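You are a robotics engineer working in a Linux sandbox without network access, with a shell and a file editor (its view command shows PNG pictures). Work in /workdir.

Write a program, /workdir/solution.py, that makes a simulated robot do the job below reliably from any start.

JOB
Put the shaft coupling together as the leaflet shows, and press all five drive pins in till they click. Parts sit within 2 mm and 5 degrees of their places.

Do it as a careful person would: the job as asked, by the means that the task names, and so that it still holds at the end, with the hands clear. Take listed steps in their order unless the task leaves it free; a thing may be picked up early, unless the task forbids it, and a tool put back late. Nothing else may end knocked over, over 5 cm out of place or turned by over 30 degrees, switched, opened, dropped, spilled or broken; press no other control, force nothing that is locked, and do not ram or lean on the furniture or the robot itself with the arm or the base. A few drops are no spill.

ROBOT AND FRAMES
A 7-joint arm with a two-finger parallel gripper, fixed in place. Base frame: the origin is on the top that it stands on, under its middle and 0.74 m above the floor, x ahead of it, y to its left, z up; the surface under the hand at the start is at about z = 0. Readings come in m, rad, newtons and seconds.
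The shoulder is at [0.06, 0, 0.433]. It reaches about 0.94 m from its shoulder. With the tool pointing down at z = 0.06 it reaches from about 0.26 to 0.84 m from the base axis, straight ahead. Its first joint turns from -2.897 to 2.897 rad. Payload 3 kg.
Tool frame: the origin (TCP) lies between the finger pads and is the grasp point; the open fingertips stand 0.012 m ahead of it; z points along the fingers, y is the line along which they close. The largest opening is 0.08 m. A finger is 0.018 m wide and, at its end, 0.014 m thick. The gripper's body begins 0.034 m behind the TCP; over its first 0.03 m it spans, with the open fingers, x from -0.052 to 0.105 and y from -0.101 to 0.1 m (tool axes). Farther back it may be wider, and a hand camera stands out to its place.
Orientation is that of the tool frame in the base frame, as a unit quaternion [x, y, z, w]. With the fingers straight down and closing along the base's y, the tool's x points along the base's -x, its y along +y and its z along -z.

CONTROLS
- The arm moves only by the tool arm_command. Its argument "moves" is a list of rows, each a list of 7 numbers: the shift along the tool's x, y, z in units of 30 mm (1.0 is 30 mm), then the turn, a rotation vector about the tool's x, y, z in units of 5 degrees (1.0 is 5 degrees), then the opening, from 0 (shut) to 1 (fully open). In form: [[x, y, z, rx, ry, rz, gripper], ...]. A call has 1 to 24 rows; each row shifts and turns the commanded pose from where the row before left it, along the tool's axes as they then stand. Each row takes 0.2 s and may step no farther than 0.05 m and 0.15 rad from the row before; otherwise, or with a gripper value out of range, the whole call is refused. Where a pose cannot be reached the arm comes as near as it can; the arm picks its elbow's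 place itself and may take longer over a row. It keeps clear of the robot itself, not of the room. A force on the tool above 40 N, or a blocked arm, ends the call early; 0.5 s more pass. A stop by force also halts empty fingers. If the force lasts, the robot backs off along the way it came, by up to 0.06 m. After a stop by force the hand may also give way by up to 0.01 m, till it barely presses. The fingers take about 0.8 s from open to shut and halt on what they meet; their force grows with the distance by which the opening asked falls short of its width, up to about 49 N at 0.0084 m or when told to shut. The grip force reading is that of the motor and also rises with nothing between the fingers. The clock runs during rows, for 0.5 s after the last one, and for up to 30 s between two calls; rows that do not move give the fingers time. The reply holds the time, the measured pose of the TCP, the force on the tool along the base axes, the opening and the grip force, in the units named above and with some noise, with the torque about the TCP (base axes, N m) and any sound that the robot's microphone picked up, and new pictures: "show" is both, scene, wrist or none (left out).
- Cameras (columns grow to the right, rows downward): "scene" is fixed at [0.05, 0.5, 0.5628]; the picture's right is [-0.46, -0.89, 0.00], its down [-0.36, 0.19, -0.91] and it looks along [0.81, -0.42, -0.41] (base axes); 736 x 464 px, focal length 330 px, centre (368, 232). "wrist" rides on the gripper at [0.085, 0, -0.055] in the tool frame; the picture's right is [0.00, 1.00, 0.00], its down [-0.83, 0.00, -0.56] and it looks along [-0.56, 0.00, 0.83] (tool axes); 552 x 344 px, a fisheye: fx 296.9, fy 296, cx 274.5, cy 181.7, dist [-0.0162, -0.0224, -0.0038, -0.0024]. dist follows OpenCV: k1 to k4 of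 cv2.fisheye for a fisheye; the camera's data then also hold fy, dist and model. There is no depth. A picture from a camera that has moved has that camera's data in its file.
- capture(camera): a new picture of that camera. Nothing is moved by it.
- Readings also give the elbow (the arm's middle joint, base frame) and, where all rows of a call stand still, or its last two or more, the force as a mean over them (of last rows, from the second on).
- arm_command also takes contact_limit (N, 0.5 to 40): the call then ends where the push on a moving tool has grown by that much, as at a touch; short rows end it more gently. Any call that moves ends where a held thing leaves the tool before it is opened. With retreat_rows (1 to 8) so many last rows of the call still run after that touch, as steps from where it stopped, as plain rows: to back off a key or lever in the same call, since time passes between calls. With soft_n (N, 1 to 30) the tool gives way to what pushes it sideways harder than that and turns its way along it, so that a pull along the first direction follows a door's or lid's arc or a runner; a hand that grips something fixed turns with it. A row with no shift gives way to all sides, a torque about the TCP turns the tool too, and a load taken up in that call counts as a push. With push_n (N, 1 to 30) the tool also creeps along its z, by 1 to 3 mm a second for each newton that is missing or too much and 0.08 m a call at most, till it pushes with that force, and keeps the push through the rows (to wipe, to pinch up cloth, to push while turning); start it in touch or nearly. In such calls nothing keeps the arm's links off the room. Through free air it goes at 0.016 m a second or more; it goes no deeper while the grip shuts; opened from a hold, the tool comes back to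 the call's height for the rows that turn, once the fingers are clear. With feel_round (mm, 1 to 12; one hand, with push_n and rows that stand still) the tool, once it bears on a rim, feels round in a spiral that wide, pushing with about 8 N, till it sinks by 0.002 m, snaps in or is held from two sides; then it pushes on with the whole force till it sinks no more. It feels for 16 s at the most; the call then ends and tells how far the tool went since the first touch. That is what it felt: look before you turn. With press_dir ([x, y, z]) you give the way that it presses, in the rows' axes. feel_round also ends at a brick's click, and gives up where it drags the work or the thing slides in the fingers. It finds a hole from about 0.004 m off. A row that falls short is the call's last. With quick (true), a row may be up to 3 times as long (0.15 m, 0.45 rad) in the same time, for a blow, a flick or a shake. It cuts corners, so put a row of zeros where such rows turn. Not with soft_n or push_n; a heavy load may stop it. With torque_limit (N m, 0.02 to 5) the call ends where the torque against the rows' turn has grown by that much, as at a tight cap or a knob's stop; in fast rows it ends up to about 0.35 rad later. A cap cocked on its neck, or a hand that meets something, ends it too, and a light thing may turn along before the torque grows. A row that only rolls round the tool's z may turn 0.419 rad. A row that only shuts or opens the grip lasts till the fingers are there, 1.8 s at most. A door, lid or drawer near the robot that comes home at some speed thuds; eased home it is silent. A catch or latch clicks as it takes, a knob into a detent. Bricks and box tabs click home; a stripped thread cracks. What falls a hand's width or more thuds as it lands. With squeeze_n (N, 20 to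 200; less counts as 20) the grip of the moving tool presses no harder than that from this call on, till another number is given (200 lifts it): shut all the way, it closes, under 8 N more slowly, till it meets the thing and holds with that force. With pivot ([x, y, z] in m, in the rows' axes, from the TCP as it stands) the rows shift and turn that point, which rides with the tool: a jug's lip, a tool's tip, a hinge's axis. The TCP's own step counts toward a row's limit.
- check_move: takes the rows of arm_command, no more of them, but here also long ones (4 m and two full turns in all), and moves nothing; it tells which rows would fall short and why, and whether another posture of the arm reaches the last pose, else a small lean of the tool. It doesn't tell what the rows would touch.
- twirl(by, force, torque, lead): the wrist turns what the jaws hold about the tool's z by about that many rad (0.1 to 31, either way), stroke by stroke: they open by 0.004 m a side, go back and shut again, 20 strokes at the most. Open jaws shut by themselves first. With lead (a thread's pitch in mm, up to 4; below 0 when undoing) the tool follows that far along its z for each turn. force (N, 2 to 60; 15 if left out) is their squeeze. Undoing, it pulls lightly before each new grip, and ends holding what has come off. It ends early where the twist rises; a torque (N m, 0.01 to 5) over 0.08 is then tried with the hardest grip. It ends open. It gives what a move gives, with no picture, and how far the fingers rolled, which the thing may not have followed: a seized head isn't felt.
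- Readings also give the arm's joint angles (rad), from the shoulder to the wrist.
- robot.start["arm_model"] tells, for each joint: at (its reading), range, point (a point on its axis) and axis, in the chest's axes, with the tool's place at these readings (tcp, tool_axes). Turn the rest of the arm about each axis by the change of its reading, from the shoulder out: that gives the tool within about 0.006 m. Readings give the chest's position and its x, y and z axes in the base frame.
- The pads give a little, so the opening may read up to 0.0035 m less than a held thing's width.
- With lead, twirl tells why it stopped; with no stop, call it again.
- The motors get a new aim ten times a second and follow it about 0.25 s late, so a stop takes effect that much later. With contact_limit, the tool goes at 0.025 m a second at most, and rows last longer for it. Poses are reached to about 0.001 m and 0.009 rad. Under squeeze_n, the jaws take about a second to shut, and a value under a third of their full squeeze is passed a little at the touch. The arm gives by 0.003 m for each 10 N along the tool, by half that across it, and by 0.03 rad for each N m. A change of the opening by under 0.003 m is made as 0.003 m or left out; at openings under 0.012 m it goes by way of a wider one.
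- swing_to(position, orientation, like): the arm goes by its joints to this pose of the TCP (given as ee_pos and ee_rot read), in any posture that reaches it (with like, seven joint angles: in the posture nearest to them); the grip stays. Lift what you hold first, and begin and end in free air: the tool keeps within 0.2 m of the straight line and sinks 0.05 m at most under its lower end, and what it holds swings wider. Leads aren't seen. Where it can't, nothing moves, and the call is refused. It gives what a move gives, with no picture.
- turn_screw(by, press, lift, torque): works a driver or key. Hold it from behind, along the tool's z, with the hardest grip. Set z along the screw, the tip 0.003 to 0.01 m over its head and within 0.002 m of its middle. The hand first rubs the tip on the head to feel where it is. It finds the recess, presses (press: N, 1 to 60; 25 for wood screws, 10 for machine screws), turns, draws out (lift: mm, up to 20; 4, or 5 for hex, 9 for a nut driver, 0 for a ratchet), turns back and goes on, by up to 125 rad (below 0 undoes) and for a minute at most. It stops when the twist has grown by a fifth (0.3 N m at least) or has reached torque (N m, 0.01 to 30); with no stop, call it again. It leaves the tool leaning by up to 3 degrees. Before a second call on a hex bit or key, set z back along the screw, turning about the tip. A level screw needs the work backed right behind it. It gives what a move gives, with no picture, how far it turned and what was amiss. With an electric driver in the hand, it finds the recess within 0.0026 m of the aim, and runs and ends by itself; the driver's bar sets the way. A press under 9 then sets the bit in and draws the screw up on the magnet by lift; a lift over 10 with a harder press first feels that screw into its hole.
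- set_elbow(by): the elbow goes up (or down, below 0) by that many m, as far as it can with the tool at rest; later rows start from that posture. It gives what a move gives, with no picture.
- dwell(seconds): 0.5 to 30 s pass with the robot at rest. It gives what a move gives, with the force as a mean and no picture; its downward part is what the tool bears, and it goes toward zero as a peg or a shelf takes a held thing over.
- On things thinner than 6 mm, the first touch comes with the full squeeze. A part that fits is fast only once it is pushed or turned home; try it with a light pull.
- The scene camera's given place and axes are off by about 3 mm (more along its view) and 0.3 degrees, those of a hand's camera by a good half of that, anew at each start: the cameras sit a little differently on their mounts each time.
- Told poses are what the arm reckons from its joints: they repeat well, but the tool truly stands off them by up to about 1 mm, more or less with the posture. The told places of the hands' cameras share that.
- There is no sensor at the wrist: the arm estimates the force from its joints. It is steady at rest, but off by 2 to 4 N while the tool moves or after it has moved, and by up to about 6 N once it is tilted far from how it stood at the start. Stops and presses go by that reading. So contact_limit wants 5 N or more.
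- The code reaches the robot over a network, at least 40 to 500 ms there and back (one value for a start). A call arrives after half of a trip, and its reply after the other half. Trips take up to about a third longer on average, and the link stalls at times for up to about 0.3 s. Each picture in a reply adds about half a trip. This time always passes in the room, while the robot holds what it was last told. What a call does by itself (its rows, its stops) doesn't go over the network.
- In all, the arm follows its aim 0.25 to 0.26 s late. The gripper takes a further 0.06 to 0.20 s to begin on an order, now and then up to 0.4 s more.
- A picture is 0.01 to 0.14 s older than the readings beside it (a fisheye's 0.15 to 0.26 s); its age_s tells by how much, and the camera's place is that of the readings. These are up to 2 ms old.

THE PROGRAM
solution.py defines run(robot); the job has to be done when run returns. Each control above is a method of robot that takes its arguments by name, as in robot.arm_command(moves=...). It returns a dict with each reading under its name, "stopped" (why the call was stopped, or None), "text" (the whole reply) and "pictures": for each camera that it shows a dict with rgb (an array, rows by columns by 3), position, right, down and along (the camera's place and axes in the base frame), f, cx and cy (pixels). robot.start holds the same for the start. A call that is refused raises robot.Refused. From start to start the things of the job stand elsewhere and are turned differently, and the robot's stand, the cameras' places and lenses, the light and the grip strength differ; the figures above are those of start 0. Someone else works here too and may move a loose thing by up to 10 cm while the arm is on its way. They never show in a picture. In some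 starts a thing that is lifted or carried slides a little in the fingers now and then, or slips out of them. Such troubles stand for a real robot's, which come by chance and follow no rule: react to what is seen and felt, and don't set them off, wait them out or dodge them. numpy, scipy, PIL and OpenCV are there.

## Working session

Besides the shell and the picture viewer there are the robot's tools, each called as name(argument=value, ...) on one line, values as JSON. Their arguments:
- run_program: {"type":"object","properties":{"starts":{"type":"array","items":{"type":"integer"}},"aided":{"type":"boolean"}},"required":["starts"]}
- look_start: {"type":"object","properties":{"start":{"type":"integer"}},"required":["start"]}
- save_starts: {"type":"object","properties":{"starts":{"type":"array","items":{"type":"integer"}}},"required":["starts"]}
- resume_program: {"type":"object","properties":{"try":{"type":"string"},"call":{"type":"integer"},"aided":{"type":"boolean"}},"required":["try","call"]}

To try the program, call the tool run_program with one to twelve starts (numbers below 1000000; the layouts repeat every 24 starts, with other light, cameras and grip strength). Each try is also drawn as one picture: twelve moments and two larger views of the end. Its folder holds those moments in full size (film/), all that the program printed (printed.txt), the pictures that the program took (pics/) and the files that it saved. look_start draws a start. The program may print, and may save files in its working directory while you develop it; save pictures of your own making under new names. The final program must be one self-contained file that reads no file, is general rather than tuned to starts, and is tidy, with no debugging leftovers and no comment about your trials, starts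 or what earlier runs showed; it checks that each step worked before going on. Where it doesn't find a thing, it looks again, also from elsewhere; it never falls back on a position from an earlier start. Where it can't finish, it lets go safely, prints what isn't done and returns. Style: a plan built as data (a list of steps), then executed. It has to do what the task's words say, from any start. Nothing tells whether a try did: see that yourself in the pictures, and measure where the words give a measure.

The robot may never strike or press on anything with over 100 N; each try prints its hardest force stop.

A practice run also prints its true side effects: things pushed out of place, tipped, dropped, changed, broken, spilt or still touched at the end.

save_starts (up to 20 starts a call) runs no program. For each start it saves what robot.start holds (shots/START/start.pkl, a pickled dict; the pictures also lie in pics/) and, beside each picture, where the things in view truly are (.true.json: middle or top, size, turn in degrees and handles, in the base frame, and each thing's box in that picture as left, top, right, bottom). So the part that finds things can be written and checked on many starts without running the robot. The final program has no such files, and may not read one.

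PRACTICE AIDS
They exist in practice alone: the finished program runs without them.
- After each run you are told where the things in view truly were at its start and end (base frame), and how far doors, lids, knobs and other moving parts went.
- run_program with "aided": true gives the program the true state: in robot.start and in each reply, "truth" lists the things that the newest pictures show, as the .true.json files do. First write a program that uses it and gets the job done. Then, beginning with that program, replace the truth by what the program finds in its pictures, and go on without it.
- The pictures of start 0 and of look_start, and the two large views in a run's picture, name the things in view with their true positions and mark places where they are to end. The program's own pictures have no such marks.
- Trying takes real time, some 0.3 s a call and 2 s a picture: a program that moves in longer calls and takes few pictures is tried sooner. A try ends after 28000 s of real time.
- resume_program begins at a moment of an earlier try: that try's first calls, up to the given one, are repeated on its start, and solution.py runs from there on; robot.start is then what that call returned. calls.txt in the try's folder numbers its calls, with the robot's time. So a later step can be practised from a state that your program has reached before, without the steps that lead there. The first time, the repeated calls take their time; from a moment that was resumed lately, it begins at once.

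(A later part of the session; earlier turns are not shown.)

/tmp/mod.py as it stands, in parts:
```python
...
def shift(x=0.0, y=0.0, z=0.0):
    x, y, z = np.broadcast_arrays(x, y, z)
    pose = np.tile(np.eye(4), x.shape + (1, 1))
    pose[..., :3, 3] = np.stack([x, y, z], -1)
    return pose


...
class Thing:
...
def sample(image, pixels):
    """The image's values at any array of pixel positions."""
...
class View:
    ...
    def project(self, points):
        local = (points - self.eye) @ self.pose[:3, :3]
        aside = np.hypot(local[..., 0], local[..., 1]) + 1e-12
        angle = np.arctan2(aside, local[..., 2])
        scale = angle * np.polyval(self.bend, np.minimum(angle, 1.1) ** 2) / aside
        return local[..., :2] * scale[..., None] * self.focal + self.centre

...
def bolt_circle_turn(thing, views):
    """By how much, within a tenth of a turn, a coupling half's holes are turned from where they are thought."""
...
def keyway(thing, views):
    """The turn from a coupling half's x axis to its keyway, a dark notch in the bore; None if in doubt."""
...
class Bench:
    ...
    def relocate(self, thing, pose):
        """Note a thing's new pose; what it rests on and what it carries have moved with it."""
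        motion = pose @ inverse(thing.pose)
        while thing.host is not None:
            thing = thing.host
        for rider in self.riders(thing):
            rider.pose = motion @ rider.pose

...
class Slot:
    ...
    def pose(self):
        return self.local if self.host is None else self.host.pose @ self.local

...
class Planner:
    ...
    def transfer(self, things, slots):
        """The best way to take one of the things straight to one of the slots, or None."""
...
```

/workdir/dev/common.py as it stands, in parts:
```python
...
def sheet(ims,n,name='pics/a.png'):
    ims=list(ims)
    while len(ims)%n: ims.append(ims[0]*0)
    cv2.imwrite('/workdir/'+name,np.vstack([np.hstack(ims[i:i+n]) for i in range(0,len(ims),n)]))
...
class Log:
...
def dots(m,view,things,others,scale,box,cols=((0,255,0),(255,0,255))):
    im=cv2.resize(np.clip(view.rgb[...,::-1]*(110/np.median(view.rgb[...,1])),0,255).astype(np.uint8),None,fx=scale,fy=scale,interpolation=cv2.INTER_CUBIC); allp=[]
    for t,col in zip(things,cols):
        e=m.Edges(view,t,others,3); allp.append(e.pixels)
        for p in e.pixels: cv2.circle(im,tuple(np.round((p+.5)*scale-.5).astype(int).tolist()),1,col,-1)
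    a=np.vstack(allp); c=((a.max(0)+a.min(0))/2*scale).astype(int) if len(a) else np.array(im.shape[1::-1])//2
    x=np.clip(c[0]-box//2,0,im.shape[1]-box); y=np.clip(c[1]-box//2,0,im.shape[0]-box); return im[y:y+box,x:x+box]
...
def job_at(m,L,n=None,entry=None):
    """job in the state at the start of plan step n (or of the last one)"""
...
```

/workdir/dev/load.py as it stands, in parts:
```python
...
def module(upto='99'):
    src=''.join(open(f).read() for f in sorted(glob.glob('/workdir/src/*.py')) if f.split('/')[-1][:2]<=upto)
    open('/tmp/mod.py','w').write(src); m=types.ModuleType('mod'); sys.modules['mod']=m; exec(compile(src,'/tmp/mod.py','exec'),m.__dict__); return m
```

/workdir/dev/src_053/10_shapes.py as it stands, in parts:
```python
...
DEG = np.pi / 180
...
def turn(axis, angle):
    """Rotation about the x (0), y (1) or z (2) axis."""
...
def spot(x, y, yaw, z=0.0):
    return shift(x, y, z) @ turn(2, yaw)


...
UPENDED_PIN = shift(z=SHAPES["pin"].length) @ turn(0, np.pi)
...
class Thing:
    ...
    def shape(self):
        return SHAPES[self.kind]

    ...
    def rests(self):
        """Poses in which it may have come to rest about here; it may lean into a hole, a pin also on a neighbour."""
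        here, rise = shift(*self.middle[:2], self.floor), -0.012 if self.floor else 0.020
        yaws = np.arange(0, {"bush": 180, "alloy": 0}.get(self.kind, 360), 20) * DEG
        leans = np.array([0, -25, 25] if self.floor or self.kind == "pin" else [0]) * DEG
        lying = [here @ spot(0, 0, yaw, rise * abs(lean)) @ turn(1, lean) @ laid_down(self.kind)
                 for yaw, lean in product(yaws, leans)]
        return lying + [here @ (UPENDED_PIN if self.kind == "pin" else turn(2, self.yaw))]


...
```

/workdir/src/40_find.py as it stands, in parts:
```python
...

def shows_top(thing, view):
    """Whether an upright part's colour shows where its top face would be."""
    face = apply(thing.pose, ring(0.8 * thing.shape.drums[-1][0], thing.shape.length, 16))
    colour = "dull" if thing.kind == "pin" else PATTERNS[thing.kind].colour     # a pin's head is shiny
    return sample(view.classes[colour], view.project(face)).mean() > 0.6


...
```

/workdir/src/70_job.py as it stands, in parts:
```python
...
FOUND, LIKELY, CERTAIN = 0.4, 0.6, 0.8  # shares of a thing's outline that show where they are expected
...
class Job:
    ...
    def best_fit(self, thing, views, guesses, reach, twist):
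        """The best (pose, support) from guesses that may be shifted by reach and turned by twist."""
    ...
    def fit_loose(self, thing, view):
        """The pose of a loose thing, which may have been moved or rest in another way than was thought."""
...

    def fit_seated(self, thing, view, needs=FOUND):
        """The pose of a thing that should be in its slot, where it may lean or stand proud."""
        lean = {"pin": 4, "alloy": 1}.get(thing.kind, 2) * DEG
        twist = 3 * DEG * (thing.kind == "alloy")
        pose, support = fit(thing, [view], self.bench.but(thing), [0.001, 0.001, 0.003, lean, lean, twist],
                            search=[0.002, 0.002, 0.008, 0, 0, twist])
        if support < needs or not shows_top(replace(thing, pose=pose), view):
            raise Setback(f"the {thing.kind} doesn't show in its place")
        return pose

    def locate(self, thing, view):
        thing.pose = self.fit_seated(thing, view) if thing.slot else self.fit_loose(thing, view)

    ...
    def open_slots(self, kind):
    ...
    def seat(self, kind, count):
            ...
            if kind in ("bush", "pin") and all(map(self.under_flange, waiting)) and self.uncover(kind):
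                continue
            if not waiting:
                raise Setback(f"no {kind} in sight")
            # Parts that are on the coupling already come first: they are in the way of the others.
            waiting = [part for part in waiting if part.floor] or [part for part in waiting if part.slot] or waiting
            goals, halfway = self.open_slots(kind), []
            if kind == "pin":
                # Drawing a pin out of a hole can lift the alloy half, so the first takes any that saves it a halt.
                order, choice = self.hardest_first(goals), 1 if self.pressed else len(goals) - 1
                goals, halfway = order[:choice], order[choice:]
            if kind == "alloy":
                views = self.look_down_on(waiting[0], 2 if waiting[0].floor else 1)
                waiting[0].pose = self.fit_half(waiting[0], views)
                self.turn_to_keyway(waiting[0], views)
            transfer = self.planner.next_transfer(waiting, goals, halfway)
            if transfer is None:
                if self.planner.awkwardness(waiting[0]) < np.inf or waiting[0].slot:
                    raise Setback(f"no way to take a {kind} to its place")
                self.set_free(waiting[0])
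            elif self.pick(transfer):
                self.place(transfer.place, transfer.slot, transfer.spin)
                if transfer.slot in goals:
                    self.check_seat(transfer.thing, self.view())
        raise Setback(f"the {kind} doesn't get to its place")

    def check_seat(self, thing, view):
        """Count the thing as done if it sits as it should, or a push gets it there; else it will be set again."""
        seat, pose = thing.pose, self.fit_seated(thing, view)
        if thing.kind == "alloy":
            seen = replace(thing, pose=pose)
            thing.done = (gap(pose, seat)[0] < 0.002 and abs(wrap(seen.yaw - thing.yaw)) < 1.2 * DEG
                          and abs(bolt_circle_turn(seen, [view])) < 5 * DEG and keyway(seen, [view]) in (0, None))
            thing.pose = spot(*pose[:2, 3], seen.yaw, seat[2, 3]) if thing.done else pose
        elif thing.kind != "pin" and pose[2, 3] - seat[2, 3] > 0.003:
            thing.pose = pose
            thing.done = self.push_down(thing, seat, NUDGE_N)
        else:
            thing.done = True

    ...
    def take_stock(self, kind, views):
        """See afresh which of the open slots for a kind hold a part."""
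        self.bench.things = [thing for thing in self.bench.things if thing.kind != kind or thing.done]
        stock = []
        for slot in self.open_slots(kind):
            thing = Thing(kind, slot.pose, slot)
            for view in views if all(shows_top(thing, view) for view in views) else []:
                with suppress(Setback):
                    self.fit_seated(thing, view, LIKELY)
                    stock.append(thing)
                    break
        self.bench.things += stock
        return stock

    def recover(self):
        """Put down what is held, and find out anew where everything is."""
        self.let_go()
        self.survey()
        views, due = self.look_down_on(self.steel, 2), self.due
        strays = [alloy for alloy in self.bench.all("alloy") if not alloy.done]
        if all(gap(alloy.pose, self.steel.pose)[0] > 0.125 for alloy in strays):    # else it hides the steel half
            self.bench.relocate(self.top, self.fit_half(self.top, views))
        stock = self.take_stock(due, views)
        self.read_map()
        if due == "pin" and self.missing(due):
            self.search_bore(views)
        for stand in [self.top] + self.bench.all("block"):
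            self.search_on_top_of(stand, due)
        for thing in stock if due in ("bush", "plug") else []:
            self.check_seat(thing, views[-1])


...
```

```bash
cd /workdir; python - <<'E'
p='src/70_job.py'; s=open(p).read()
def rep(a,b):
    global s
    assert s.count(a)==1,a
    s=s.replace(a,b)
rep('def fit_seated(self, thing, view, needs=FOUND):','def fit_seated(self, thing, views, needs=FOUND):')
rep('pose, support = fit(thing, [view], self.bench.but(thing), [0.001, 0.001, 0.003, lean','pose, support = fit(thing, views, self.bench.but(thing), [0.001, 0.001, 0.003, lean')
rep('if support < needs or not shows_top(replace(thing, pose=pose), view):','if support < needs or not shows_top(replace(thing, pose=pose), views):')
rep('self.fit_seated(thing, view) if thing.slot','self.fit_seated(thing, [view]) if thing.slot')
rep('self.check_seat(transfer.thing, self.view())','self.check_seat(transfer.thing, [self.view()])')
rep('def check_seat(self, thing, view):','def check_seat(self, thing, views):')
rep('thing.pose, self.fit_seated(thing, view)\n','thing.pose, self.fit_seated(thing, views)\n')
rep('bolt_circle_turn(seen, [view])) < 5 * DEG and keyway(seen, [view])','bolt_circle_turn(seen, views)) < 5 * DEG and keyway(seen, views)')
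rep('''        stock = []
        for slot in self.open_slots(kind):
            thing = Thing(kind, slot.pose, slot)
            for view in views if all(shows_top(thing, view) for view in views) else []:
                with suppress(Setback):
                    self.fit_seated(thing, view, LIKELY)
                    stock.append(thing)
                    break
''','''        stock = []
        for thing in (Thing(kind, slot.pose, slot) for slot in self.open_slots(kind)):
            if shows_top(thing, views):
                with suppress(Setback):
                    self.fit_seated(thing, views, LIKELY)
                    stock.append(thing)
''')
rep('self.check_seat(thing, views[-1])','self.check_seat(thing, views)')
open(p,'w').write(s)
p='src/40_find.py'; s=open(p).read()
rep('''def shows_top(thing, view):
    """Whether an upright part's colour shows where its top face would be."""''','''def shows_top(thing, views):
    """Whether, in all the views, an upright part's colour shows where its top face would be."""''')
rep('return sample(view.classes[colour], view.project(face)).mean() > 0.6','return all(sample(view.classes[colour], view.project(face)).mean() > 0.6 for view in views)')
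open(p,'w').write(s)
E
cd dev; export OMP_NUM_THREADS=1; cat > t_c.py <<'E'
from common import *
m=module(); L=Log(m,'060_start213'); j=job_at(m,L,8)
j.bench.things=[t for t in j.bench.things if t.kind!='plug']
f=[f for f in L.fits if f[1]=='fit_seated' and f[4][-1]==78][0]
j.bench.relocate(j.steel, [m.Thing(k,p) for k,p,h in f[5] if h][0].pose)
ims=[]
for n in (78,79,87,88):
  for dx,dy in ((0,0),(.004,0),(-.004,.003)):
    t=m.Thing('plug',m.shift(*j.steel.pose[:2,3]+[dx,dy],.046),floor=.046); v=L.view(n)
    try:
        t.pose=j.fit_loose(t,v); sup=j.best_fit(t,[v],[t.pose],.001,0)[1]
        print(n,(t.pose[:3,3]-j.steel.pose[:3,3])*1000,t.pose[:3,2],round(sup,2))
    except m.Setback as e: print(n,e)
  ims.append(dots(m,v,[t],j.bench.things,3,360))
sheet(ims,4)
E
python t_c.py
```

```text
78 [-1.16  0.49 42.08] [-0.16 -0.07  0.99] 0.83
78 [-1.41 -0.87 42.14] [-0.15  0.01  0.99] 0.79
78 [-1.31  0.5  42.2 ] [-0.16 -0.07  0.99] 0.83
79 [-2.83 -3.02 50.64] [-0.09 -0.04  1.  ] 0.6
79 [ -1.71 -16.    67.49] [-0.24  0.94 -0.25] 0.7
79 [ 2.6  -0.23 41.41] [-0.37  0.    0.93] 0.94
87 [-1.4  -0.53 42.42] [-0.16  0.    0.99] 0.93
87 [-1.46 -0.55 42.5 ] [-0.16  0.    0.99] 0.93
87 [-1.51 -0.55 42.51] [-0.16  0.    0.99] 0.93
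88 [ 1.68 -0.33 42.84] [-0.29 -0.06  0.96] 0.91
88 [ -2.35 -16.42  68.84] [-0.2   0.93 -0.31] 0.7
88 [ 0.73  0.36 42.1 ] [-0.26 -0.07  0.96] 0.92
```

View /workdir/pics/a.png

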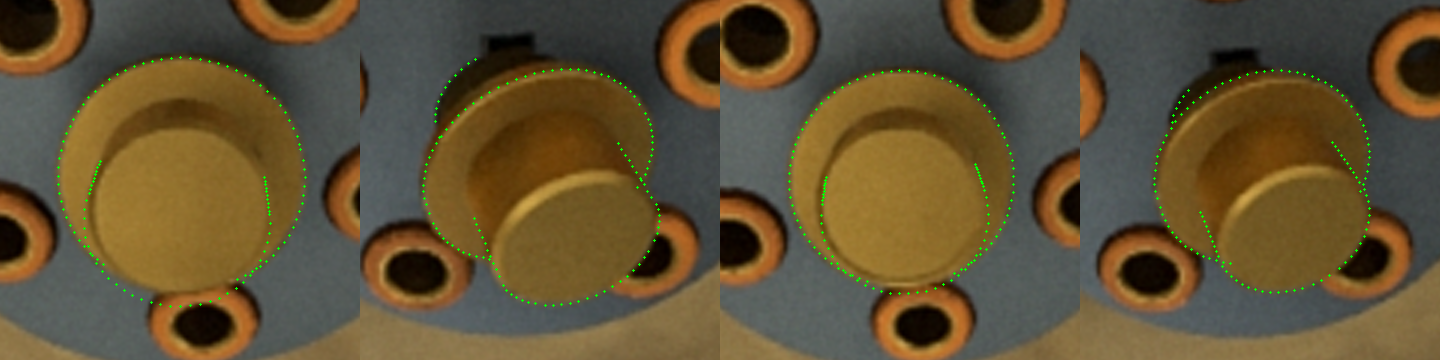

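```bash
cd /workdir; python - <<'E'
p='src/10_shapes.py'; s=open(p).read()
old='''        return lying + [here @ (UPENDED_PIN if self.kind == "pin" else turn(2, self.yaw))]
'''
new='''        half = self.shape.length / 2
        cocked = [here @ spot(0, 0, yaw * DEG, half - 0.004) @ turn(1, 20 * DEG) @ shift(z=-half)
                  for yaw in range(0, 360, 45) if self.floor and self.kind in ("bush", "plug")]
        return lying + cocked + [here @ (UPENDED_PIN if self.kind == "pin" else turn(2, self.yaw))]
'''
assert old in s
open(p,'w').write(s.replace(old,new))
E
cd dev; export OMP_NUM_THREADS=1; python t_c.py
```

```text
78 [-1.16  0.49 42.08] [-0.16 -0.07  0.99] 0.83
78 [ 1.69 -0.57 41.35] [-0.28 -0.    0.96] 0.88
78 [-1.31  0.5  42.2 ] [-0.16 -0.07  0.99] 0.83
79 [ 2.53 -0.28 41.63] [-0.36 -0.    0.93] 0.96
79 [ 2.53 -0.28 41.63] [-0.36 -0.    0.93] 0.96
79 [ 2.52 -0.25 41.56] [-0.36 -0.    0.93] 0.96
87 [-1.4  -0.53 42.42] [-0.16  0.    0.99] 0.93
87 [-0.08  0.9  42.05] [-0.21 -0.08  0.97] 0.95
87 [-1.51 -0.55 42.51] [-0.16  0.    0.99] 0.93
88 [ 1.68 -0.33 42.84] [-0.29 -0.06  0.96] 0.91
88 [ 2.18 -0.51 41.95] [-0.35 -0.01  0.94] 0.94
88 [ 0.73  0.36 42.1 ] [-0.26 -0.07  0.96] 0.92
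```

```bash
cd /workdir; sed -i 's/# Drawing a pin out of a hole can lift the alloy half, so the first takes any that saves it a halt./# Till a pin holds the alloy half, drawing one out could lift it: the first has a choice of holes./' src/70_job.py; awk 'length>120 {print FILENAME": "FNR}' src/*.py; ./build.sh dev && cat dev/faults3.py >> solution.py; python -m py_compile solution.py; rm -rf __pycache__; rm -rf dev/src_061; cp -r src dev/src_061; df -h /workdir | tail -1
```

```text
/dev/vda        252G  7.6G   74G  10% /
```

run_program(starts=[207,213,216,217,223,224,225,226,227,228,229,230])

```text
start 207: the program ran to its end; ended at 1455 s after 764 calls; force stops 1, the hardest at 40 N; side effects: none; picture: runs/062_start207/film.png
truly, at the start (base frame, m): steel coupling half middle [0.238, 0.268, 0.023], turned 34.0 degrees; centring plug middle [0.434, 0.321, 0.02], turned -85.0 degrees; alloy coupling half middle [0.305, 0.071, 0.019], turned -102.0 degrees; buffer bush middle [0.295, 0.673, 0.01], turned 136.0 degrees; buffer bush middle [0.33, 0.507, 0.01], turned 5.0 degrees; buffer bush middle [0.341, 0.442, 0.01], turned 153.0 degrees; buffer bush middle [0.5, 0.62, 0.01], turned 26.0 degrees; buffer bush middle [0.413, 0.395, 0.01], turned -1.0 degrees; drive pin middle [0.46, 0.247, 0.008], turned -84.0 degrees; drive pin middle [0.485, 0.143, 0.008], turned -167.0 degrees; drive pin middle [0.393, 0.261, 0.008], turned 131.0 degrees; drive pin middle [0.53, -0.072, 0.008], turned -78.0 degrees; drive pin middle [0.394, -0.132, 0.008], turned -26.0 degrees
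truly, at the end (base frame, m): steel coupling half middle [0.238, 0.268, 0.023], turned 34.0 degrees; centring plug middle [0.238, 0.268, 0.048], turned -63.0 degrees; alloy coupling half middle [0.238, 0.268, 0.069], turned 34.0 degrees; drive pin middle [0.224, 0.231, 0.052], turned 80.0 degrees; drive pin middle [0.271, 0.291, 0.052], turned 10.0 degrees; drive pin middle [0.227, 0.307, 0.052], turned 73.0 degrees; drive pin middle [0.269, 0.244, 0.052], turned -38.0 degrees; drive pin middle [0.198, 0.27, 0.052], turned 39.0 degrees; pin block middle [0.43, 0.06, 0.013], turned -90.0 degrees; shaft coupling leaflet middle [0.628, 0.343, 0.133], turned -89.0 degrees
put bush 1 into a pocket: dropped on purpose
put bush 1 into a pocket: dropped on purpose
put the plug into the bore: dropped on purpose
put the alloy half on, keyway over keyway: dropped on purpose
set pin 4 into its hole: dropped on purpose
set pin 5 into its hole: the arm was stopped: the held thing left the tool; the commanded pose is now the measured one
The coupling is assembled and all five pins are pressed home.

start 213: the program ran to its end; ended at 1998 s after 1025 calls; force stops 2, the hardest at 40 N; side effects: none; picture: runs/062_start213/film.png
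truly, at the start (base frame, m): steel coupling half middle [0.595, 0.093, 0.023], turned -55.0 degrees; centring plug middle [0.442, 0.093, 0.02], turned 46.0 degrees; alloy coupling half middle [0.283, -0.078, 0.019], turned -153.0 degrees; buffer bush middle [0.584, 0.322, 0.01], turned -173.0 degrees; buffer bush middle [0.647, 0.18, 0.01], turned 64.0 degrees; buffer bush middle [0.747, 0.118, 0.01], turned 101.0 degrees; buffer bush middle [0.685, 0.289, 0.01], turned 149.0 degrees; buffer bush middle [0.593, 0.233, 0.01], turned -74.0 degrees; drive pin middle [0.709, 0.048, 0.008], turned -131.0 degrees; drive pin middle [0.555, -0.194, 0.008], turned 102.0 degrees; drive pin middle [0.556, -0.144, 0.008], turned 37.0 degrees; drive pin middle [0.466, 0.179, 0.008], turned -77.0 degrees; drive pin middle [0.351, 0.048, 0.008], turned 78.0 degrees; pin block middle [0.487, -0.146, 0.013], turned -129.0 degrees; shaft coupling leaflet middle [0.854, 0.011, 0.133], turned -137.0 degrees
truly, at the end (base frame, m): steel coupling half middle [0.564, 0.065, 0.023], turned -57.0 degrees; centring plug middle [0.564, 0.065, 0.048], turned 22.0 degrees; alloy coupling half middle [0.564, 0.065, 0.069], turned -57.0 degrees; drive pin middle [0.566, 0.105, 0.052], turned 106.0 degrees; drive pin middle [0.585, 0.031, 0.052], turned -77.0 degrees; drive pin middle [0.602, 0.075, 0.052], turned -10.0 degrees; drive pin middle [0.526, 0.079, 0.052], turned 116.0 degrees; drive pin middle [0.539, 0.034, 0.052], turned -117.0 degrees; pin block middle [0.487, -0.146, 0.013], turned -129.0 degrees; shaft coupling leaflet middle [0.854, 0.011, 0.133], turned -137.0 degrees
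put the alloy half on, keyway over keyway: dropped on purpose
set pin 1 into its hole: dropped on purpose
set pin 1 into its hole: the pin isn't where it was
press pin 1 till it clicks: the pin doesn't click home
press pin 1 till it clicks: the pin doesn't click home
set pin 2 into its hole: dropped on purpose
The coupling is assembled and all five pins are pressed home.

start 216: the program ran to its end; ended at 1742 s after 975 calls; force stops 0; side effects: none; picture: runs/062_start216/film.png
truly, at the start (base frame, m): steel coupling half middle [0.753, 0.28, 0.023], turned 139.0 degrees; centring plug middle [0.27, -0.181, 0.02], turned 89.0 degrees; alloy coupling half middle [0.312, 0.0, 0.019], turned -111.0 degrees; buffer bush middle [0.377, 0.093, 0.01], turned -165.0 degrees; buffer bush middle [0.705, 0.443, 0.01], turned 36.0 degrees; buffer bush middle [0.503, 0.343, 0.01], turned -159.0 degrees; buffer bush middle [0.749, 0.121, 0.01], turned 23.0 degrees; buffer bush middle [0.668, 0.185, 0.01], turned 114.0 degrees; drive pin middle [0.757, 0.055, 0.008], turned -41.0 degrees; drive pin middle [0.435, 0.027, 0.008], turned 176.0 degrees; drive pin middle [0.538, -0.159, 0.008], turned -60.0 degrees; drive pin middle [0.506, -0.062, 0.008], turned -65.0 degrees; drive pin middle [0.482, -0.222, 0.008], turned 24.0 degrees
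truly, at the end (base frame, m): steel coupling half middle [0.751, 0.28, 0.023], turned 137.0 degrees; centring plug middle [0.751, 0.28, 0.048], turned -98.0 degrees; alloy coupling half middle [0.751, 0.28, 0.069], turned 137.0 degrees; drive pin middle [0.791, 0.276, 0.052], turned 27.0 degrees; drive pin middle [0.716, 0.261, 0.052], turned -121.0 degrees; drive pin middle [0.722, 0.307, 0.052], turned 79.0 degrees; drive pin middle [0.759, 0.241, 0.052], turned -72.0 degrees; drive pin middle [0.768, 0.317, 0.052], turned -19.0 degrees; shaft coupling leaflet middle [0.803, -0.084, 0.133], turned -136.0 degrees; paint marker middle [1.122, 0.219, 0.007], turned -160.0 degrees
put bush 4 into a pocket: the bush doesn't go in
put bush 4 into a pocket: the arm was stopped: the held thing left the tool; the commanded pose is now the measured one
put bush 5 into a pocket: the bush doesn't show in its place
put the plug into the bore: the arm was stopped: stopped in row 3: the held thing left the tool; the commanded pose is now the measured one
put the plug into the bore: dropped on purpose
put the alloy half on, keyway over keyway: dropped on purpose
set pin 2 into its hole: dropped on purpose
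set pin 3 into its hole: the arm was stopped: the held thing left the tool; the commanded pose is now the measured one
set pin 4 into its hole: the arm was stopped: stopped in row 4: the held thing left the tool; the commanded pose is now the measured one
set pin 5 into its hole: the arm was stopped: stopped in row 3: the held thing left the tool; the commanded pose is now the measured one
The coupling is assembled and all five pins are pressed home.

start 217: the program ran to its end; ended at 1035 s after 644 calls; force stops 1, the hardest at 40 N; side effects: none; picture: runs/062_start217/film.png
truly, at the start (base frame, m): steel coupling half middle [0.627, 0.287, 0.023], turned -78.0 degrees; centring plug middle [0.364, -0.087, 0.02], turned 69.0 degrees; alloy coupling half middle [0.193, -0.052, 0.019], turned 45.0 degrees; buffer bush middle [0.688, 0.176, 0.01], turned -50.0 degrees; buffer bush middle [0.561, -0.034, 0.01], turned -79.0 degrees; buffer bush middle [0.498, 0.059, 0.01], turned -42.0 degrees; buffer bush middle [0.294, 0.033, 0.01], turned -100.0 degrees; buffer bush middle [0.437, 0.002, 0.01], turned -66.0 degrees; drive pin middle [0.67, 0.034, 0.008], turned -7.0 degrees; drive pin middle [0.492, -0.221, 0.008], turned 26.0 degrees; drive pin middle [0.405, -0.276, 0.008], turned -32.0 degrees; drive pin middle [0.268, -0.004, 0.008], turned -158.0 degrees; drive pin middle [0.548, -0.091, 0.008], turned 62.0 degrees; shaft coupling leaflet middle [0.692, -0.197, 0.133], turned -135.0 degrees
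truly, at the end (base frame, m): steel coupling half middle [0.628, 0.287, 0.023], turned -77.0 degrees; centring plug middle [0.628, 0.287, 0.048], turned 138.0 degrees; alloy coupling half middle [0.628, 0.287, 0.069], turned -77.0 degrees; drive pin middle [0.593, 0.266, 0.052], turned -117.0 degrees; drive pin middle [0.637, 0.248, 0.052], turned -96.0 degrees; drive pin middle [0.597, 0.313, 0.052], turned 142.0 degrees; drive pin middle [0.667, 0.283, 0.052], turned -47.0 degrees; drive pin middle [0.643, 0.324, 0.052], turned -114.0 degrees
put the plug into the bore: dropped on purpose
put the alloy half on, keyway over keyway: dropped on purpose
set pin 2 into its hole: dropped on purpose
The coupling is assembled and all five pins are pressed home.

start 223: the program ran to its end; ended at 1087 s after 635 calls; force stops 0; side effects: none; picture: runs/062_start223/film.png
truly, at the start (base frame, m): steel coupling half middle [0.468, 0.255, 0.023], turned 141.0 degrees; centring plug middle [0.536, 0.047, 0.02], turned 30.0 degrees; alloy coupling half middle [0.269, -0.098, 0.019], turned -83.0 degrees; buffer bush middle [0.624, 0.162, 0.01], turned 177.0 degrees; buffer bush middle [0.737, 0.385, 0.01], turned 54.0 degrees; buffer bush middle [0.702, 0.235, 0.01], turned 22.0 degrees; buffer bush middle [0.79, 0.237, 0.01], turned 81.0 degrees; buffer bush middle [0.7, 0.141, 0.01], turned -85.0 degrees; drive pin middle [0.477, -0.054, 0.008], turned 33.0 degrees; drive pin middle [0.333, -0.21, 0.008], turned -144.0 degrees; drive pin middle [0.532, -0.164, 0.008], turned 67.0 degrees; drive pin middle [0.386, 0.067, 0.008], turned -144.0 degrees; drive pin middle [0.476, -0.237, 0.008], turned -56.0 degrees; pin block middle [0.488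, -0.12, 0.013], turned -135.0 degrees; rust guard aerosol can middle [0.439, -0.509, 0.095], turned -155.0 degrees; shaft coupling leaflet middle [0.811, -0.085, 0.133], turned -135.0 degrees
truly, at the end (base frame, m): steel coupling half middle [0.468, 0.255, 0.023], turned 141.0 degrees; centring plug middle [0.468, 0.255, 0.048], turned 48.0 degrees; alloy coupling half middle [0.468, 0.255, 0.069], turned 141.0 degrees; drive pin middle [0.508, 0.253, 0.052], turned -19.0 degrees; drive pin middle [0.435, 0.233, 0.052], turned -124.0 degrees; drive pin middle [0.483, 0.293, 0.052], turned 46.0 degrees; drive pin middle [0.479, 0.217, 0.052], turned -59.0 degrees; drive pin middle [0.437, 0.28, 0.052], turned 152.0 degrees; pin block middle [0.488, -0.12, 0.013], turned -135.0 degrees
put bush 5 into a pocket: the arm was stopped: the held thing left the tool; the commanded pose is now the measured one
put bush 5 into a pocket: the bush doesn't show in its place
put the plug into the bore: dropped on purpose
put the alloy half on, keyway over keyway: dropped on purpose
The coupling is assembled and all five pins are pressed home.

start 224: the program ran to its end; ended at 1647 s after 848 calls; force stops 0; side effects: none; picture: runs/062_start224/film.png
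truly, at the start (base frame, m): steel coupling half middle [0.201, 0.47, 0.023], turned -35.0 degrees; centring plug middle [0.343, 0.221, 0.02], turned 69.0 degrees; alloy coupling half middle [0.219, 0.12, 0.019], turned 148.0 degrees; buffer bush middle [0.458, 0.66, 0.01], turned -29.0 degrees; buffer bush middle [0.436, 0.565, 0.01], turned 42.0 degrees; buffer bush middle [0.307, 0.641, 0.01], turned -96.0 degrees; buffer bush middle [0.342, 0.398, 0.01], turned -71.0 degrees; buffer bush middle [0.488, 0.566, 0.01], turned -110.0 degrees; drive pin middle [0.21, 0.356, 0.008], turned -75.0 degrees; drive pin middle [0.379, 0.581, 0.008], turned 159.0 degrees; drive pin middle [0.427, 0.462, 0.008], turned 28.0 degrees; drive pin middle [0.499, 0.262, 0.008], turned 72.0 degrees; drive pin middle [0.384, 0.024, 0.008], turned -43.0 degrees; pin block middle [0.43, 0.21, 0.013], turned -90.0 degrees; shaft coupling leaflet middle [0.629, 0.45, 0.133], turned -90.0 degrees
truly, at the end (base frame, m): steel coupling half middle [0.275, 0.451, 0.023], turned -36.0 degrees; centring plug middle [0.275, 0.451, 0.048], turned 109.0 degrees; alloy coupling half middle [0.275, 0.451, 0.069], turned -36.0 degrees; drive pin middle [0.263, 0.413, 0.052], turned -74.0 degrees; drive pin middle [0.308, 0.428, 0.052], turned -16.0 degrees; drive pin middle [0.235, 0.451, 0.052], turned 175.0 degrees; drive pin middle [0.307, 0.475, 0.052], turned 42.0 degrees; drive pin middle [0.263, 0.489, 0.052], turned 74.0 degrees; pin block middle [0.43, 0.21, 0.013], turned -90.0 degrees; shaft coupling leaflet middle [0.629, 0.45, 0.133], turned -90.0 degrees
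put bush 1 into a pocket: the arm was stopped: stopped in row 1: the force on the tool changed by as much as was asked; the commanded pose now lies on the row's line, as far along as the tool got
put bush 1 into a pocket: dropped on purpose
put bush 1 into a pocket: dropped on purpose
put bush 5 into a pocket: the bush doesn't show in its place
put the alloy half on, keyway over keyway: dropped on purpose
set pin 2 into its hole: dropped on purpose
set pin 2 into its hole: dropped on purpose
The coupling is assembled and all five pins are pressed home.

start 225: the program ran to its end; ended at 1935 s after 854 calls; force stops 0; side effects: none; picture: runs/062_start225/film.png
truly, at the start (base frame, m): steel coupling half middle [0.474, 0.268, 0.023], turned 86.0 degrees; centring plug middle [0.605, 0.179, 0.02], turned -47.0 degrees; alloy coupling half middle [0.868, 0.127, 0.019], turned -114.0 degrees; buffer bush middle [0.411, 0.377, 0.01], turned -46.0 degrees; buffer bush middle [0.209, 0.212, 0.01], turned 22.0 degrees; buffer bush middle [0.305, -0.018, 0.01], turned 77.0 degrees; buffer bush middle [0.213, 0.335, 0.01], turned -97.0 degrees; buffer bush middle [0.277, 0.133, 0.01], turned -153.0 degrees; drive pin middle [0.488, 0.131, 0.008], turned -140.0 degrees; drive pin middle [0.723, 0.188, 0.008], turned -38.0 degrees; drive pin middle [0.627, 0.384, 0.008], turned 84.0 degrees; drive pin middle [0.621, 0.305, 0.008], turned -70.0 degrees; drive pin middle [0.747, 0.267, 0.008], turned 47.0 degrees; paint marker middle [0.052, 0.539, 0.007], turned -25.0 degrees; shaft coupling leaflet middle [0.469, 0.517, 0.133], turned -1.0 degrees
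truly, at the end (base frame, m): steel coupling half middle [0.505, 0.245, 0.023], turned 91.0 degrees; centring plug middle [0.505, 0.244, 0.048], turned -10.0 degrees; alloy coupling half middle [0.505, 0.244, 0.069], turned 119.0 degrees; drive pin middle [0.603, -0.042, 0.008], turned -94.0 degrees; drive pin middle [0.723, 0.188, 0.008], turned -38.0 degrees; drive pin middle [0.627, 0.384, 0.008], turned 84.0 degrees; drive pin middle [0.621, 0.305, 0.008], turned -70.0 degrees; drive pin middle [0.541, 0.227, 0.068], turned -7.0 degrees; shaft coupling leaflet middle [0.469, 0.517, 0.133], turned -1.0 degrees; pin block middle [0.762, 0.345, 0.013], turned 4.0 degrees
put bush 3 into a pocket: the arm was stopped: the held thing left the tool; the commanded pose is now the measured one
put bush 3 into a pocket: the bush isn't between the fingers
put the plug into the bore: dropped on purpose
put the alloy half on, keyway over keyway: dropped on purpose
set pin 1 into its hole: dropped on purpose
set pin 1 into its hole: dropped on purpose
set pin 1 into its hole: the pin doesn't show in its place
set pin 1 into its hole: the pin doesn't show in its place
set pin 1 into its hole: the pin isn't where it was
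set pin 1 into its hole: no way to get hold of the pin
set pin 1 into its hole: the arm was stopped: stopped in row 2: the force on the tool changed by as much as was asked; the commanded pose now lies on the row's line, as far along as the tool got
set pin 1 into its hole: the arm was stopped: the held thing left the tool; the commanded pose is now the measured one
set pin 1 into its hole: the pin doesn't get to its place
set pin 1 into its hole: no way to get hold of the pin
set pin 1 into its hole: no way to take a pin to its place
set pin 1 into its hole: the pin isn't where it was
Not done: set pin 1 into its hole; press pin 1 till it clicks; set pin 2 into its hole; press pin 2 till it clicks; set pin 3 into its hole; press pin 3 till it clicks; set pin 4 into its hole; press pin 4 till it clicks; set pin 5 into its hole; press pin 5 till it clicks; look the coupling over; move clear

start 226: the program ran to its end; ended at 1674 s after 885 calls; force stops 0; side effects: none; picture: runs/062_start226/film.png
truly, at the start (base frame, m): steel coupling half middle [0.254, 0.378, 0.023], turned -98.0 degrees; centring plug middle [0.095, 0.382, 0.02], turned -109.0 degrees; alloy coupling half middle [0.243, 0.077, 0.019], turned -9.0 degrees; buffer bush middle [0.393, 0.715, 0.01], turned -163.0 degrees; buffer bush middle [0.318, 0.612, 0.01], turned -132.0 degrees; buffer bush middle [0.283, 0.727, 0.01], turned 85.0 degrees; buffer bush middle [0.163, 0.655, 0.01], turned -84.0 degrees; buffer bush middle [0.054, 0.597, 0.01], turned 144.0 degrees; drive pin middle [0.395, 0.556, 0.008], turned -74.0 degrees; drive pin middle [0.456, 0.326, 0.008], turned -29.0 degrees; drive pin middle [0.473, 0.184, 0.008], turned -102.0 degrees; drive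 pin middle [0.414, 0.377, 0.008], turned 167.0 degrees; drive pin middle [0.437, 0.077, 0.008], turned -10.0 degrees
truly, at the end (base frame, m): steel coupling half middle [0.254, 0.379, 0.023], turned -98.0 degrees; centring plug middle [0.254, 0.378, 0.048], turned -132.0 degrees; alloy coupling half middle [0.254, 0.379, 0.069], turned -98.0 degrees; drive pin middle [0.235, 0.414, 0.052], turned 95.0 degrees; drive pin middle [0.215, 0.372, 0.052], turned 168.0 degrees; drive pin middle [0.29, 0.361, 0.052], turned 3.0 degrees; drive pin middle [0.248, 0.339, 0.052], turned -111.0 degrees; drive pin middle [0.282, 0.407, 0.052], turned 74.0 degrees; pin block middle [0.38, 0.21, 0.013], turned -90.0 degrees; shaft coupling leaflet middle [0.579, 0.45, 0.133], turned -90.0 degrees
put bush 2 into a pocket: dropped on purpose
put bush 4 into a pocket: the arm was stopped: the held thing left the tool; the commanded pose is now the measured one
put bush 4 into a pocket: dropped on purpose
put the plug into the bore: dropped on purpose
put the alloy half on, keyway over keyway: dropped on purpose
put the alloy half on, keyway over keyway: the arm was stopped: stopped in row 5: the held thing left the tool; the commanded pose is now the measured one
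set pin 2 into its hole: dropped on purpose
set pin 2 into its hole: dropped on purpose
set pin 5 into its hole: the arm was stopped: stopped in row 1: the held thing left the tool; the commanded pose is now the measured one
The coupling is assembled and all five pins are pressed home.

start 227: the program ran to its end; ended at 1242 s after 681 calls; force stops 1, the hardest at 40 N; side effects: none; picture: runs/062_start227/film.png
truly, at the start (base frame, m): steel coupling half middle [0.179, 0.431, 0.023], turned 89.0 degrees; centring plug middle [0.316, 0.288, 0.02], turned -56.0 degrees; alloy coupling half middle [0.232, 0.115, 0.019], turned 38.0 degrees; buffer bush middle [0.31, 0.459, 0.01], turned -143.0 degrees; buffer bush middle [0.365, 0.374, 0.01], turned -75.0 degrees; buffer bush middle [0.295, 0.61, 0.01], turned -106.0 degrees; buffer bush middle [0.4, 0.27, 0.01], turned 174.0 degrees; buffer bush middle [0.185, 0.653, 0.01], turned -139.0 degrees; drive pin middle [0.419, 0.452, 0.008], turned 150.0 degrees; drive pin middle [0.349, -0.083, 0.008], turned -19.0 degrees; drive pin middle [0.137, 0.272, 0.008], turned -177.0 degrees; drive pin middle [0.446, 0.356, 0.008], turned 34.0 degrees; drive pin middle [0.47, -0.056, 0.008], turned 54.0 degrees; shaft coupling leaflet middle [0.579, 0.3, 0.133], turned -90.0 degrees; pin block middle [0.38, 0.051, 0.013], turned -81.0 degrees
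truly, at the end (base frame, m): steel coupling half middle [0.179, 0.431, 0.023], turned 89.0 degrees; centring plug middle [0.18, 0.431, 0.048], turned 168.0 degrees; alloy coupling half middle [0.179, 0.431, 0.069], turned 89.0 degrees; drive pin middle [0.155, 0.399, 0.052], turned 54.0 degrees; drive pin middle [0.218, 0.443, 0.052], turned 1.0 degrees; drive pin middle [0.18, 0.471, 0.052], turned -15.0 degrees; drive pin middle [0.141, 0.444, 0.052], turned 150.0 degrees; drive pin middle [0.202, 0.398, 0.052], turned -43.0 degrees; shaft coupling leaflet middle [0.579, 0.3, 0.133], turned -90.0 degrees
put bush 2 into a pocket: the bush isn't between the fingers
put bush 2 into a pocket: dropped on purpose
put the plug into the bore: dropped on purpose
put the alloy half on, keyway over keyway: dropped on purpose
The coupling is assembled and all five pins are pressed home.

start 228: the program ran to its end; ended at 1457 s after 693 calls; force stops 0; side effects: none; picture: runs/062_start228/film.png
truly, at the start (base frame, m): steel coupling half middle [0.278, 0.483, 0.023], turned 12.0 degrees; centring plug middle [0.152, 0.491, 0.02], turned -176.0 degrees; alloy coupling half middle [0.192, 0.232, 0.019], turned -87.0 degrees; buffer bush middle [0.343, 0.696, 0.01], turned -62.0 degrees; buffer bush middle [0.449, 0.495, 0.01], turned 64.0 degrees; buffer bush middle [0.214, 0.743, 0.01], turned -86.0 degrees; buffer bush middle [0.438, 0.546, 0.01], turned 29.0 degrees; buffer bush middle [0.414, 0.412, 0.01], turned -37.0 degrees; drive pin middle [0.505, 0.401, 0.008], turned 17.0 degrees; drive pin middle [0.222, 0.318, 0.008], turned -164.0 degrees; drive pin middle [0.5, 0.11, 0.008], turned 167.0 degrees; drive pin middle [0.472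, 0.166, 0.008], turned -4.0 degrees; drive pin middle [0.379, 0.121, 0.008], turned 135.0 degrees; pin block middle [0.414, 0.216, 0.013], turned -83.0 degrees; shaft coupling leaflet middle [0.634, 0.432, 0.133], turned -91.0 degrees
truly, at the end (base frame, m): steel coupling half middle [0.279, 0.483, 0.023], turned 12.0 degrees; centring plug middle [0.279, 0.483, 0.048], turned 158.0 degrees; alloy coupling half middle [0.172, 0.471, 0.041], turned -15.0 degrees; buffer bush middle [0.242, 0.499, 0.04], turned 103.0 degrees; buffer bush middle [0.318, 0.491, 0.04], turned 76.0 degrees; buffer bush middle [0.252, 0.453, 0.04], turned -93.0 degrees; buffer bush middle [0.282, 0.522, 0.04], turned 42.0 degrees; buffer bush middle [0.299, 0.448, 0.04], turned -25.0 degrees; drive pin middle [0.505, 0.401, 0.008], turned 17.0 degrees; drive pin middle [0.222, 0.318, 0.008], turned -164.0 degrees; drive pin middle [0.059, 0.345, 0.008], turned 138.0 degrees; drive pin middle [0.472, 0.166, 0.008], turned -4.0 degrees; drive pin middle [0.379, 0.121, 0.008], turned 135.0 degrees; pin block middle [0.414, 0.216, 0.013], turned -83.0 degrees; shaft coupling leaflet middle [0.634, 0.432, 0.133], turned -91.0 degrees
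put bush 4 into a pocket: dropped on purpose
put the plug into the bore: the plug isn't between the fingers
put the plug into the bore: dropped on purpose
put the alloy half on, keyway over keyway: dropped on purpose
set pin 1 into its hole: dropped on purpose
set pin 1 into its hole: the alloy isn't where it was
set pin 1 into its hole: the alloy isn't where it was
set pin 1 into its hole: the alloy isn't where it was
set pin 1 into its hole: the alloy isn't where it was
set pin 1 into its hole: the alloy isn't where it was
set pin 1 into its hole: the alloy isn't where it was
set pin 1 into its hole: the alloy isn't where it was
set pin 1 into its hole: the alloy isn't where it was
set pin 1 into its hole: the alloy isn't where it was
set pin 1 into its hole: the alloy isn't where it was
set pin 1 into its hole: the alloy isn't where it was
Not done: set pin 1 into its hole; press pin 1 till it clicks; set pin 2 into its hole; press pin 2 till it clicks; set pin 3 into its hole; press pin 3 till it clicks; set pin 4 into its hole; press pin 4 till it clicks; set pin 5 into its hole; press pin 5 till it clicks; look the coupling over; move clear

start 229: the program did not end by itself; ended at 452 s after 271 calls; force stops 0; side effects: none; picture: runs/062_start229/film.png
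truly, at the start (base frame, m): steel coupling half middle [0.154, 0.718, 0.023], turned 86.0 degrees; centring plug middle [0.214, 0.574, 0.02], turned 143.0 degrees; alloy coupling half middle [0.218, 0.235, 0.019], turned 58.0 degrees; buffer bush middle [0.153, 0.561, 0.01], turned -2.0 degrees; buffer bush middle [0.303, 0.629, 0.01], turned 17.0 degrees; buffer bush middle [0.247, 0.802, 0.01], turned 90.0 degrees; buffer bush middle [0.269, 0.503, 0.01], turned -104.0 degrees; buffer bush middle [0.368, 0.42, 0.01], turned 96.0 degrees; drive pin middle [0.13, 0.488, 0.008], turned 40.0 degrees; drive pin middle [0.358, 0.048, 0.008], turned 14.0 degrees; drive pin middle [0.435, 0.116, 0.008], turned 163.0 degrees; drive pin middle [0.478, 0.184, 0.008], turned -14.0 degrees; drive pin middle [0.333, 0.35, 0.008], turned 38.0 degrees; pin block middle [0.38, 0.21, 0.013], turned -90.0 degrees; shaft coupling leaflet middle [0.56, 0.478, 0.133], turned -91.0 degrees
truly, at the end (base frame, m): steel coupling half middle [0.154, 0.718, 0.023], turned 86.0 degrees; centring plug middle [0.154, 0.719, 0.048], turned 152.0 degrees; alloy coupling half middle [0.155, 0.719, 0.081], turned 86.0 degrees; buffer bush middle [0.157, 0.759, 0.04], turned 90.0 degrees; buffer bush middle [0.175, 0.685, 0.04], turned -84.0 degrees; buffer bush middle [0.193, 0.728, 0.04], turned 123.0 degrees; drive pin middle [0.13, 0.488, 0.008], turned 40.0 degrees; drive pin middle [0.358, 0.048, 0.008], turned 14.0 degrees; drive pin middle [0.435, 0.116, 0.008], turned 163.0 degrees; drive pin middle [0.478, 0.184, 0.008], turned -14.0 degrees; drive pin middle [0.333, 0.35, 0.008], turned 38.0 degrees
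put the plug into the bore: dropped on purpose
put the alloy half on, keyway over keyway: dropped on purpose

start 230: the program ran to its end; ended at 1067 s after 644 calls; force stops 0; side effects: none; picture: runs/062_start230/film.png
truly, at the start (base frame, m): steel coupling half middle [0.39, 0.175, 0.023], turned -17.0 degrees; centring plug middle [0.597, 0.041, 0.02], turned 139.0 degrees; alloy coupling half middle [0.311, -0.125, 0.019], turned -47.0 degrees; buffer bush middle [0.738, 0.273, 0.01], turned -54.0 degrees; buffer bush middle [0.524, 0.01, 0.01], turned 157.0 degrees; buffer bush middle [0.719, 0.131, 0.01], turned 68.0 degrees; buffer bush middle [0.834, 0.319, 0.01], turned 90.0 degrees; buffer bush middle [0.557, 0.252, 0.01], turned -116.0 degrees; drive pin middle [0.565, 0.12, 0.008], turned -45.0 degrees; drive pin middle [0.69, -0.007, 0.008], turned -26.0 degrees; drive pin middle [0.45, -0.043, 0.008], turned -61.0 degrees; drive pin middle [0.431, -0.3, 0.008], turned -78.0 degrees; drive pin middle [0.29, -0.002, 0.008], turned -153.0 degrees; pin block middle [0.417, -0.191, 0.013], turned -135.0 degrees; shaft coupling leaflet middle [0.711, -0.168, 0.133], turned -136.0 degrees
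truly, at the end (base frame, m): steel coupling half middle [0.39, 0.175, 0.023], turned -16.0 degrees; centring plug middle [0.39, 0.175, 0.048], turned 153.0 degrees; alloy coupling half middle [0.39, 0.175, 0.069], turned -16.0 degrees; drive pin middle [0.365, 0.207, 0.052], turned 118.0 degrees; drive pin middle [0.428, 0.164, 0.052], turned -18.0 degrees; drive pin middle [0.412, 0.208, 0.052], turned 48.0 degrees; drive pin middle [0.391, 0.135, 0.052], turned -55.0 degrees; drive pin middle [0.352, 0.162, 0.052], turned 44.0 degrees; pin block middle [0.417, -0.191, 0.013], turned -135.0 degrees
put the plug into the bore: dropped on purpose
put the alloy half on, keyway over keyway: dropped on purpose
The coupling is assembled and all five pins are pressed home.
```

```bash
cd /workdir; md5sum solution.py; diff -r src dev/src_061 && echo same; ls -la runs/062_start229; tail -8 runs/062_start229/trace.txt | cut -c1-200; tail -5 runs/062_start229/all.txt | cut -c1-200; tail -3 runs/062_start229/calls.txt | cut -c1-200; grep -H "END cpu" runs/062_*/trace.txt; free -m; dmesg 2>/dev/null | tail -5
```

```text
cde6be03d66c96b56cb8392b986b9a30  solution.py
same
total 1644
drwxr-xr-x   4 agent agent    4096 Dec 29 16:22 .
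drwxr-xr-x 238 agent agent   12288 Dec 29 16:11 ..
-rw-r--r--   1 agent agent   40839 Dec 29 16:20 all.txt
-rw-r--r--   1 agent agent    6084 Jan  1  1970 calls.txt
drwxr-xr-x   2 agent agent    4096 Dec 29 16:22 film
-rw-r--r--   1 agent agent 1459642 Jan  1  1970 film.png
drwxr-xr-x   2 agent agent    4096 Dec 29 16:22 pics
-rw-r--r--   1 agent agent     109 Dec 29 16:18 printed.txt
-rw-r--r--   1 agent agent  124815 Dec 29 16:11 solution.py
-rw-r--r--   1 agent agent   10223 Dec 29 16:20 trace.txt
[376]   fit_level steel v49 sup 0.97 d [ 0.5  -0.11  0.28] r [0.   0.   0.06]  
[380] FAULT alloy from seat [ 0.34  0.88 25.04] depth 0.018
[381] !! SETBACK in insert dropped on purpose
[385]    vias 1 0.2s
[413] map 4s steel(0.155,0.718) alloy(0.155,0.719) block(0.381,0.209) pinL(0.132,0.488) pinL(0.479,0.184) pinL(0.358,0.048) pinL(0.335,0.350) pinL(0.434,0.116) posts 14 leaflet True
[437] map 7s steel(0.155,0.718) alloy(0.156,0.719) block(0.381,0.209) pinL(0.132,0.488) pinL(0.479,0.184) pinL(0.358,0.048) pinL(0.335,0.350) pinL(0.434,0.116) posts 18 leaflet True
[452]   fit_seated alloy v64 sup 0.91 d [ 0.39  1.   12.34] r [-2.08  2.77 -0.44]  
[452]   stock alloy [0]
[446.4] swing_to 0 {} at [155.4 717.6 188.1] F [-0.1, -2.1, 1.0] T [0.25, -0.03, 0.15] o 0.0797 q [ 1.46  0.84 -0.02  1.43  0.02  0.87  0.03] 
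[447.1] arm_command 1 {'show': 'wrist'} at [155.6 718.  187.9] F [-0.2, -3.1, 1.3] T [0.3, -0.07, 0.17] o 0.0797 q [ 1.46  0.84 -0.02  1.43  0.02  0.87  0.03] 
[449.2] swing_to 0 {} at [156.1 718.1 187.6] F [0.4, 1.7, 0.7] T [-0.09, 0.03, -0.02] o 0.0797 q [ 1.41  0.84  0.04  1.43 -0.05  0.87 -0.89] 
[451.2] swing_to 0 {} at [155.1 717.7 187.6] F [-0.6, 1.2, -0.2] T [-0.24, 0.12, 0.0] o 0.0797 q [ 1.4   0.85  0.05  1.43 -0.05  0.87 -1.85] 
[452.0] arm_command 1 {'show': 'wrist'} at [155.3 717.7 187.5] F [-0.6, 1.2, -0.2] T [-0.24, 0.12, -0.01] o 0.0797 q [ 1.4   0.85  0.05  1.43 -0.05  0.87 -1.85] 
269 449.2 s swing_to
270 451.2 s swing_to
271 452.0 s arm_command
runs/062_start207/trace.txt:[1455] END cpu 138 real 1852 rss 462
runs/062_start213/trace.txt:[1998] END cpu 143 real 3088 rss 487
runs/062_start216/trace.txt:[1742] END cpu 157 real 2270 rss 476
runs/062_start217/trace.txt:[1035] END cpu 97 real 1480 rss 449
runs/062_start223/trace.txt:[1086] END cpu 113 real 1494 rss 493
runs/062_start224/trace.txt:[1647] END cpu 166 real 2005 rss 466
runs/062_start225/trace.txt:[1935] END cpu 268 real 2132 rss 502
runs/062_start226/trace.txt:[1674] END cpu 196 real 2196 rss 484
runs/062_start227/trace.txt:[1242] END cpu 116 real 1731 rss 469
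runs/062_start228/trace.txt:[1457] END cpu 179 real 1574 rss 471
runs/062_start230/trace.txt:[1067] END cpu 87 real 1516 rss 451
               total        used        free      shared  buff/cache   available
Mem:            3984         327        3706          13         149        3657
Swap:              0           0           0
```

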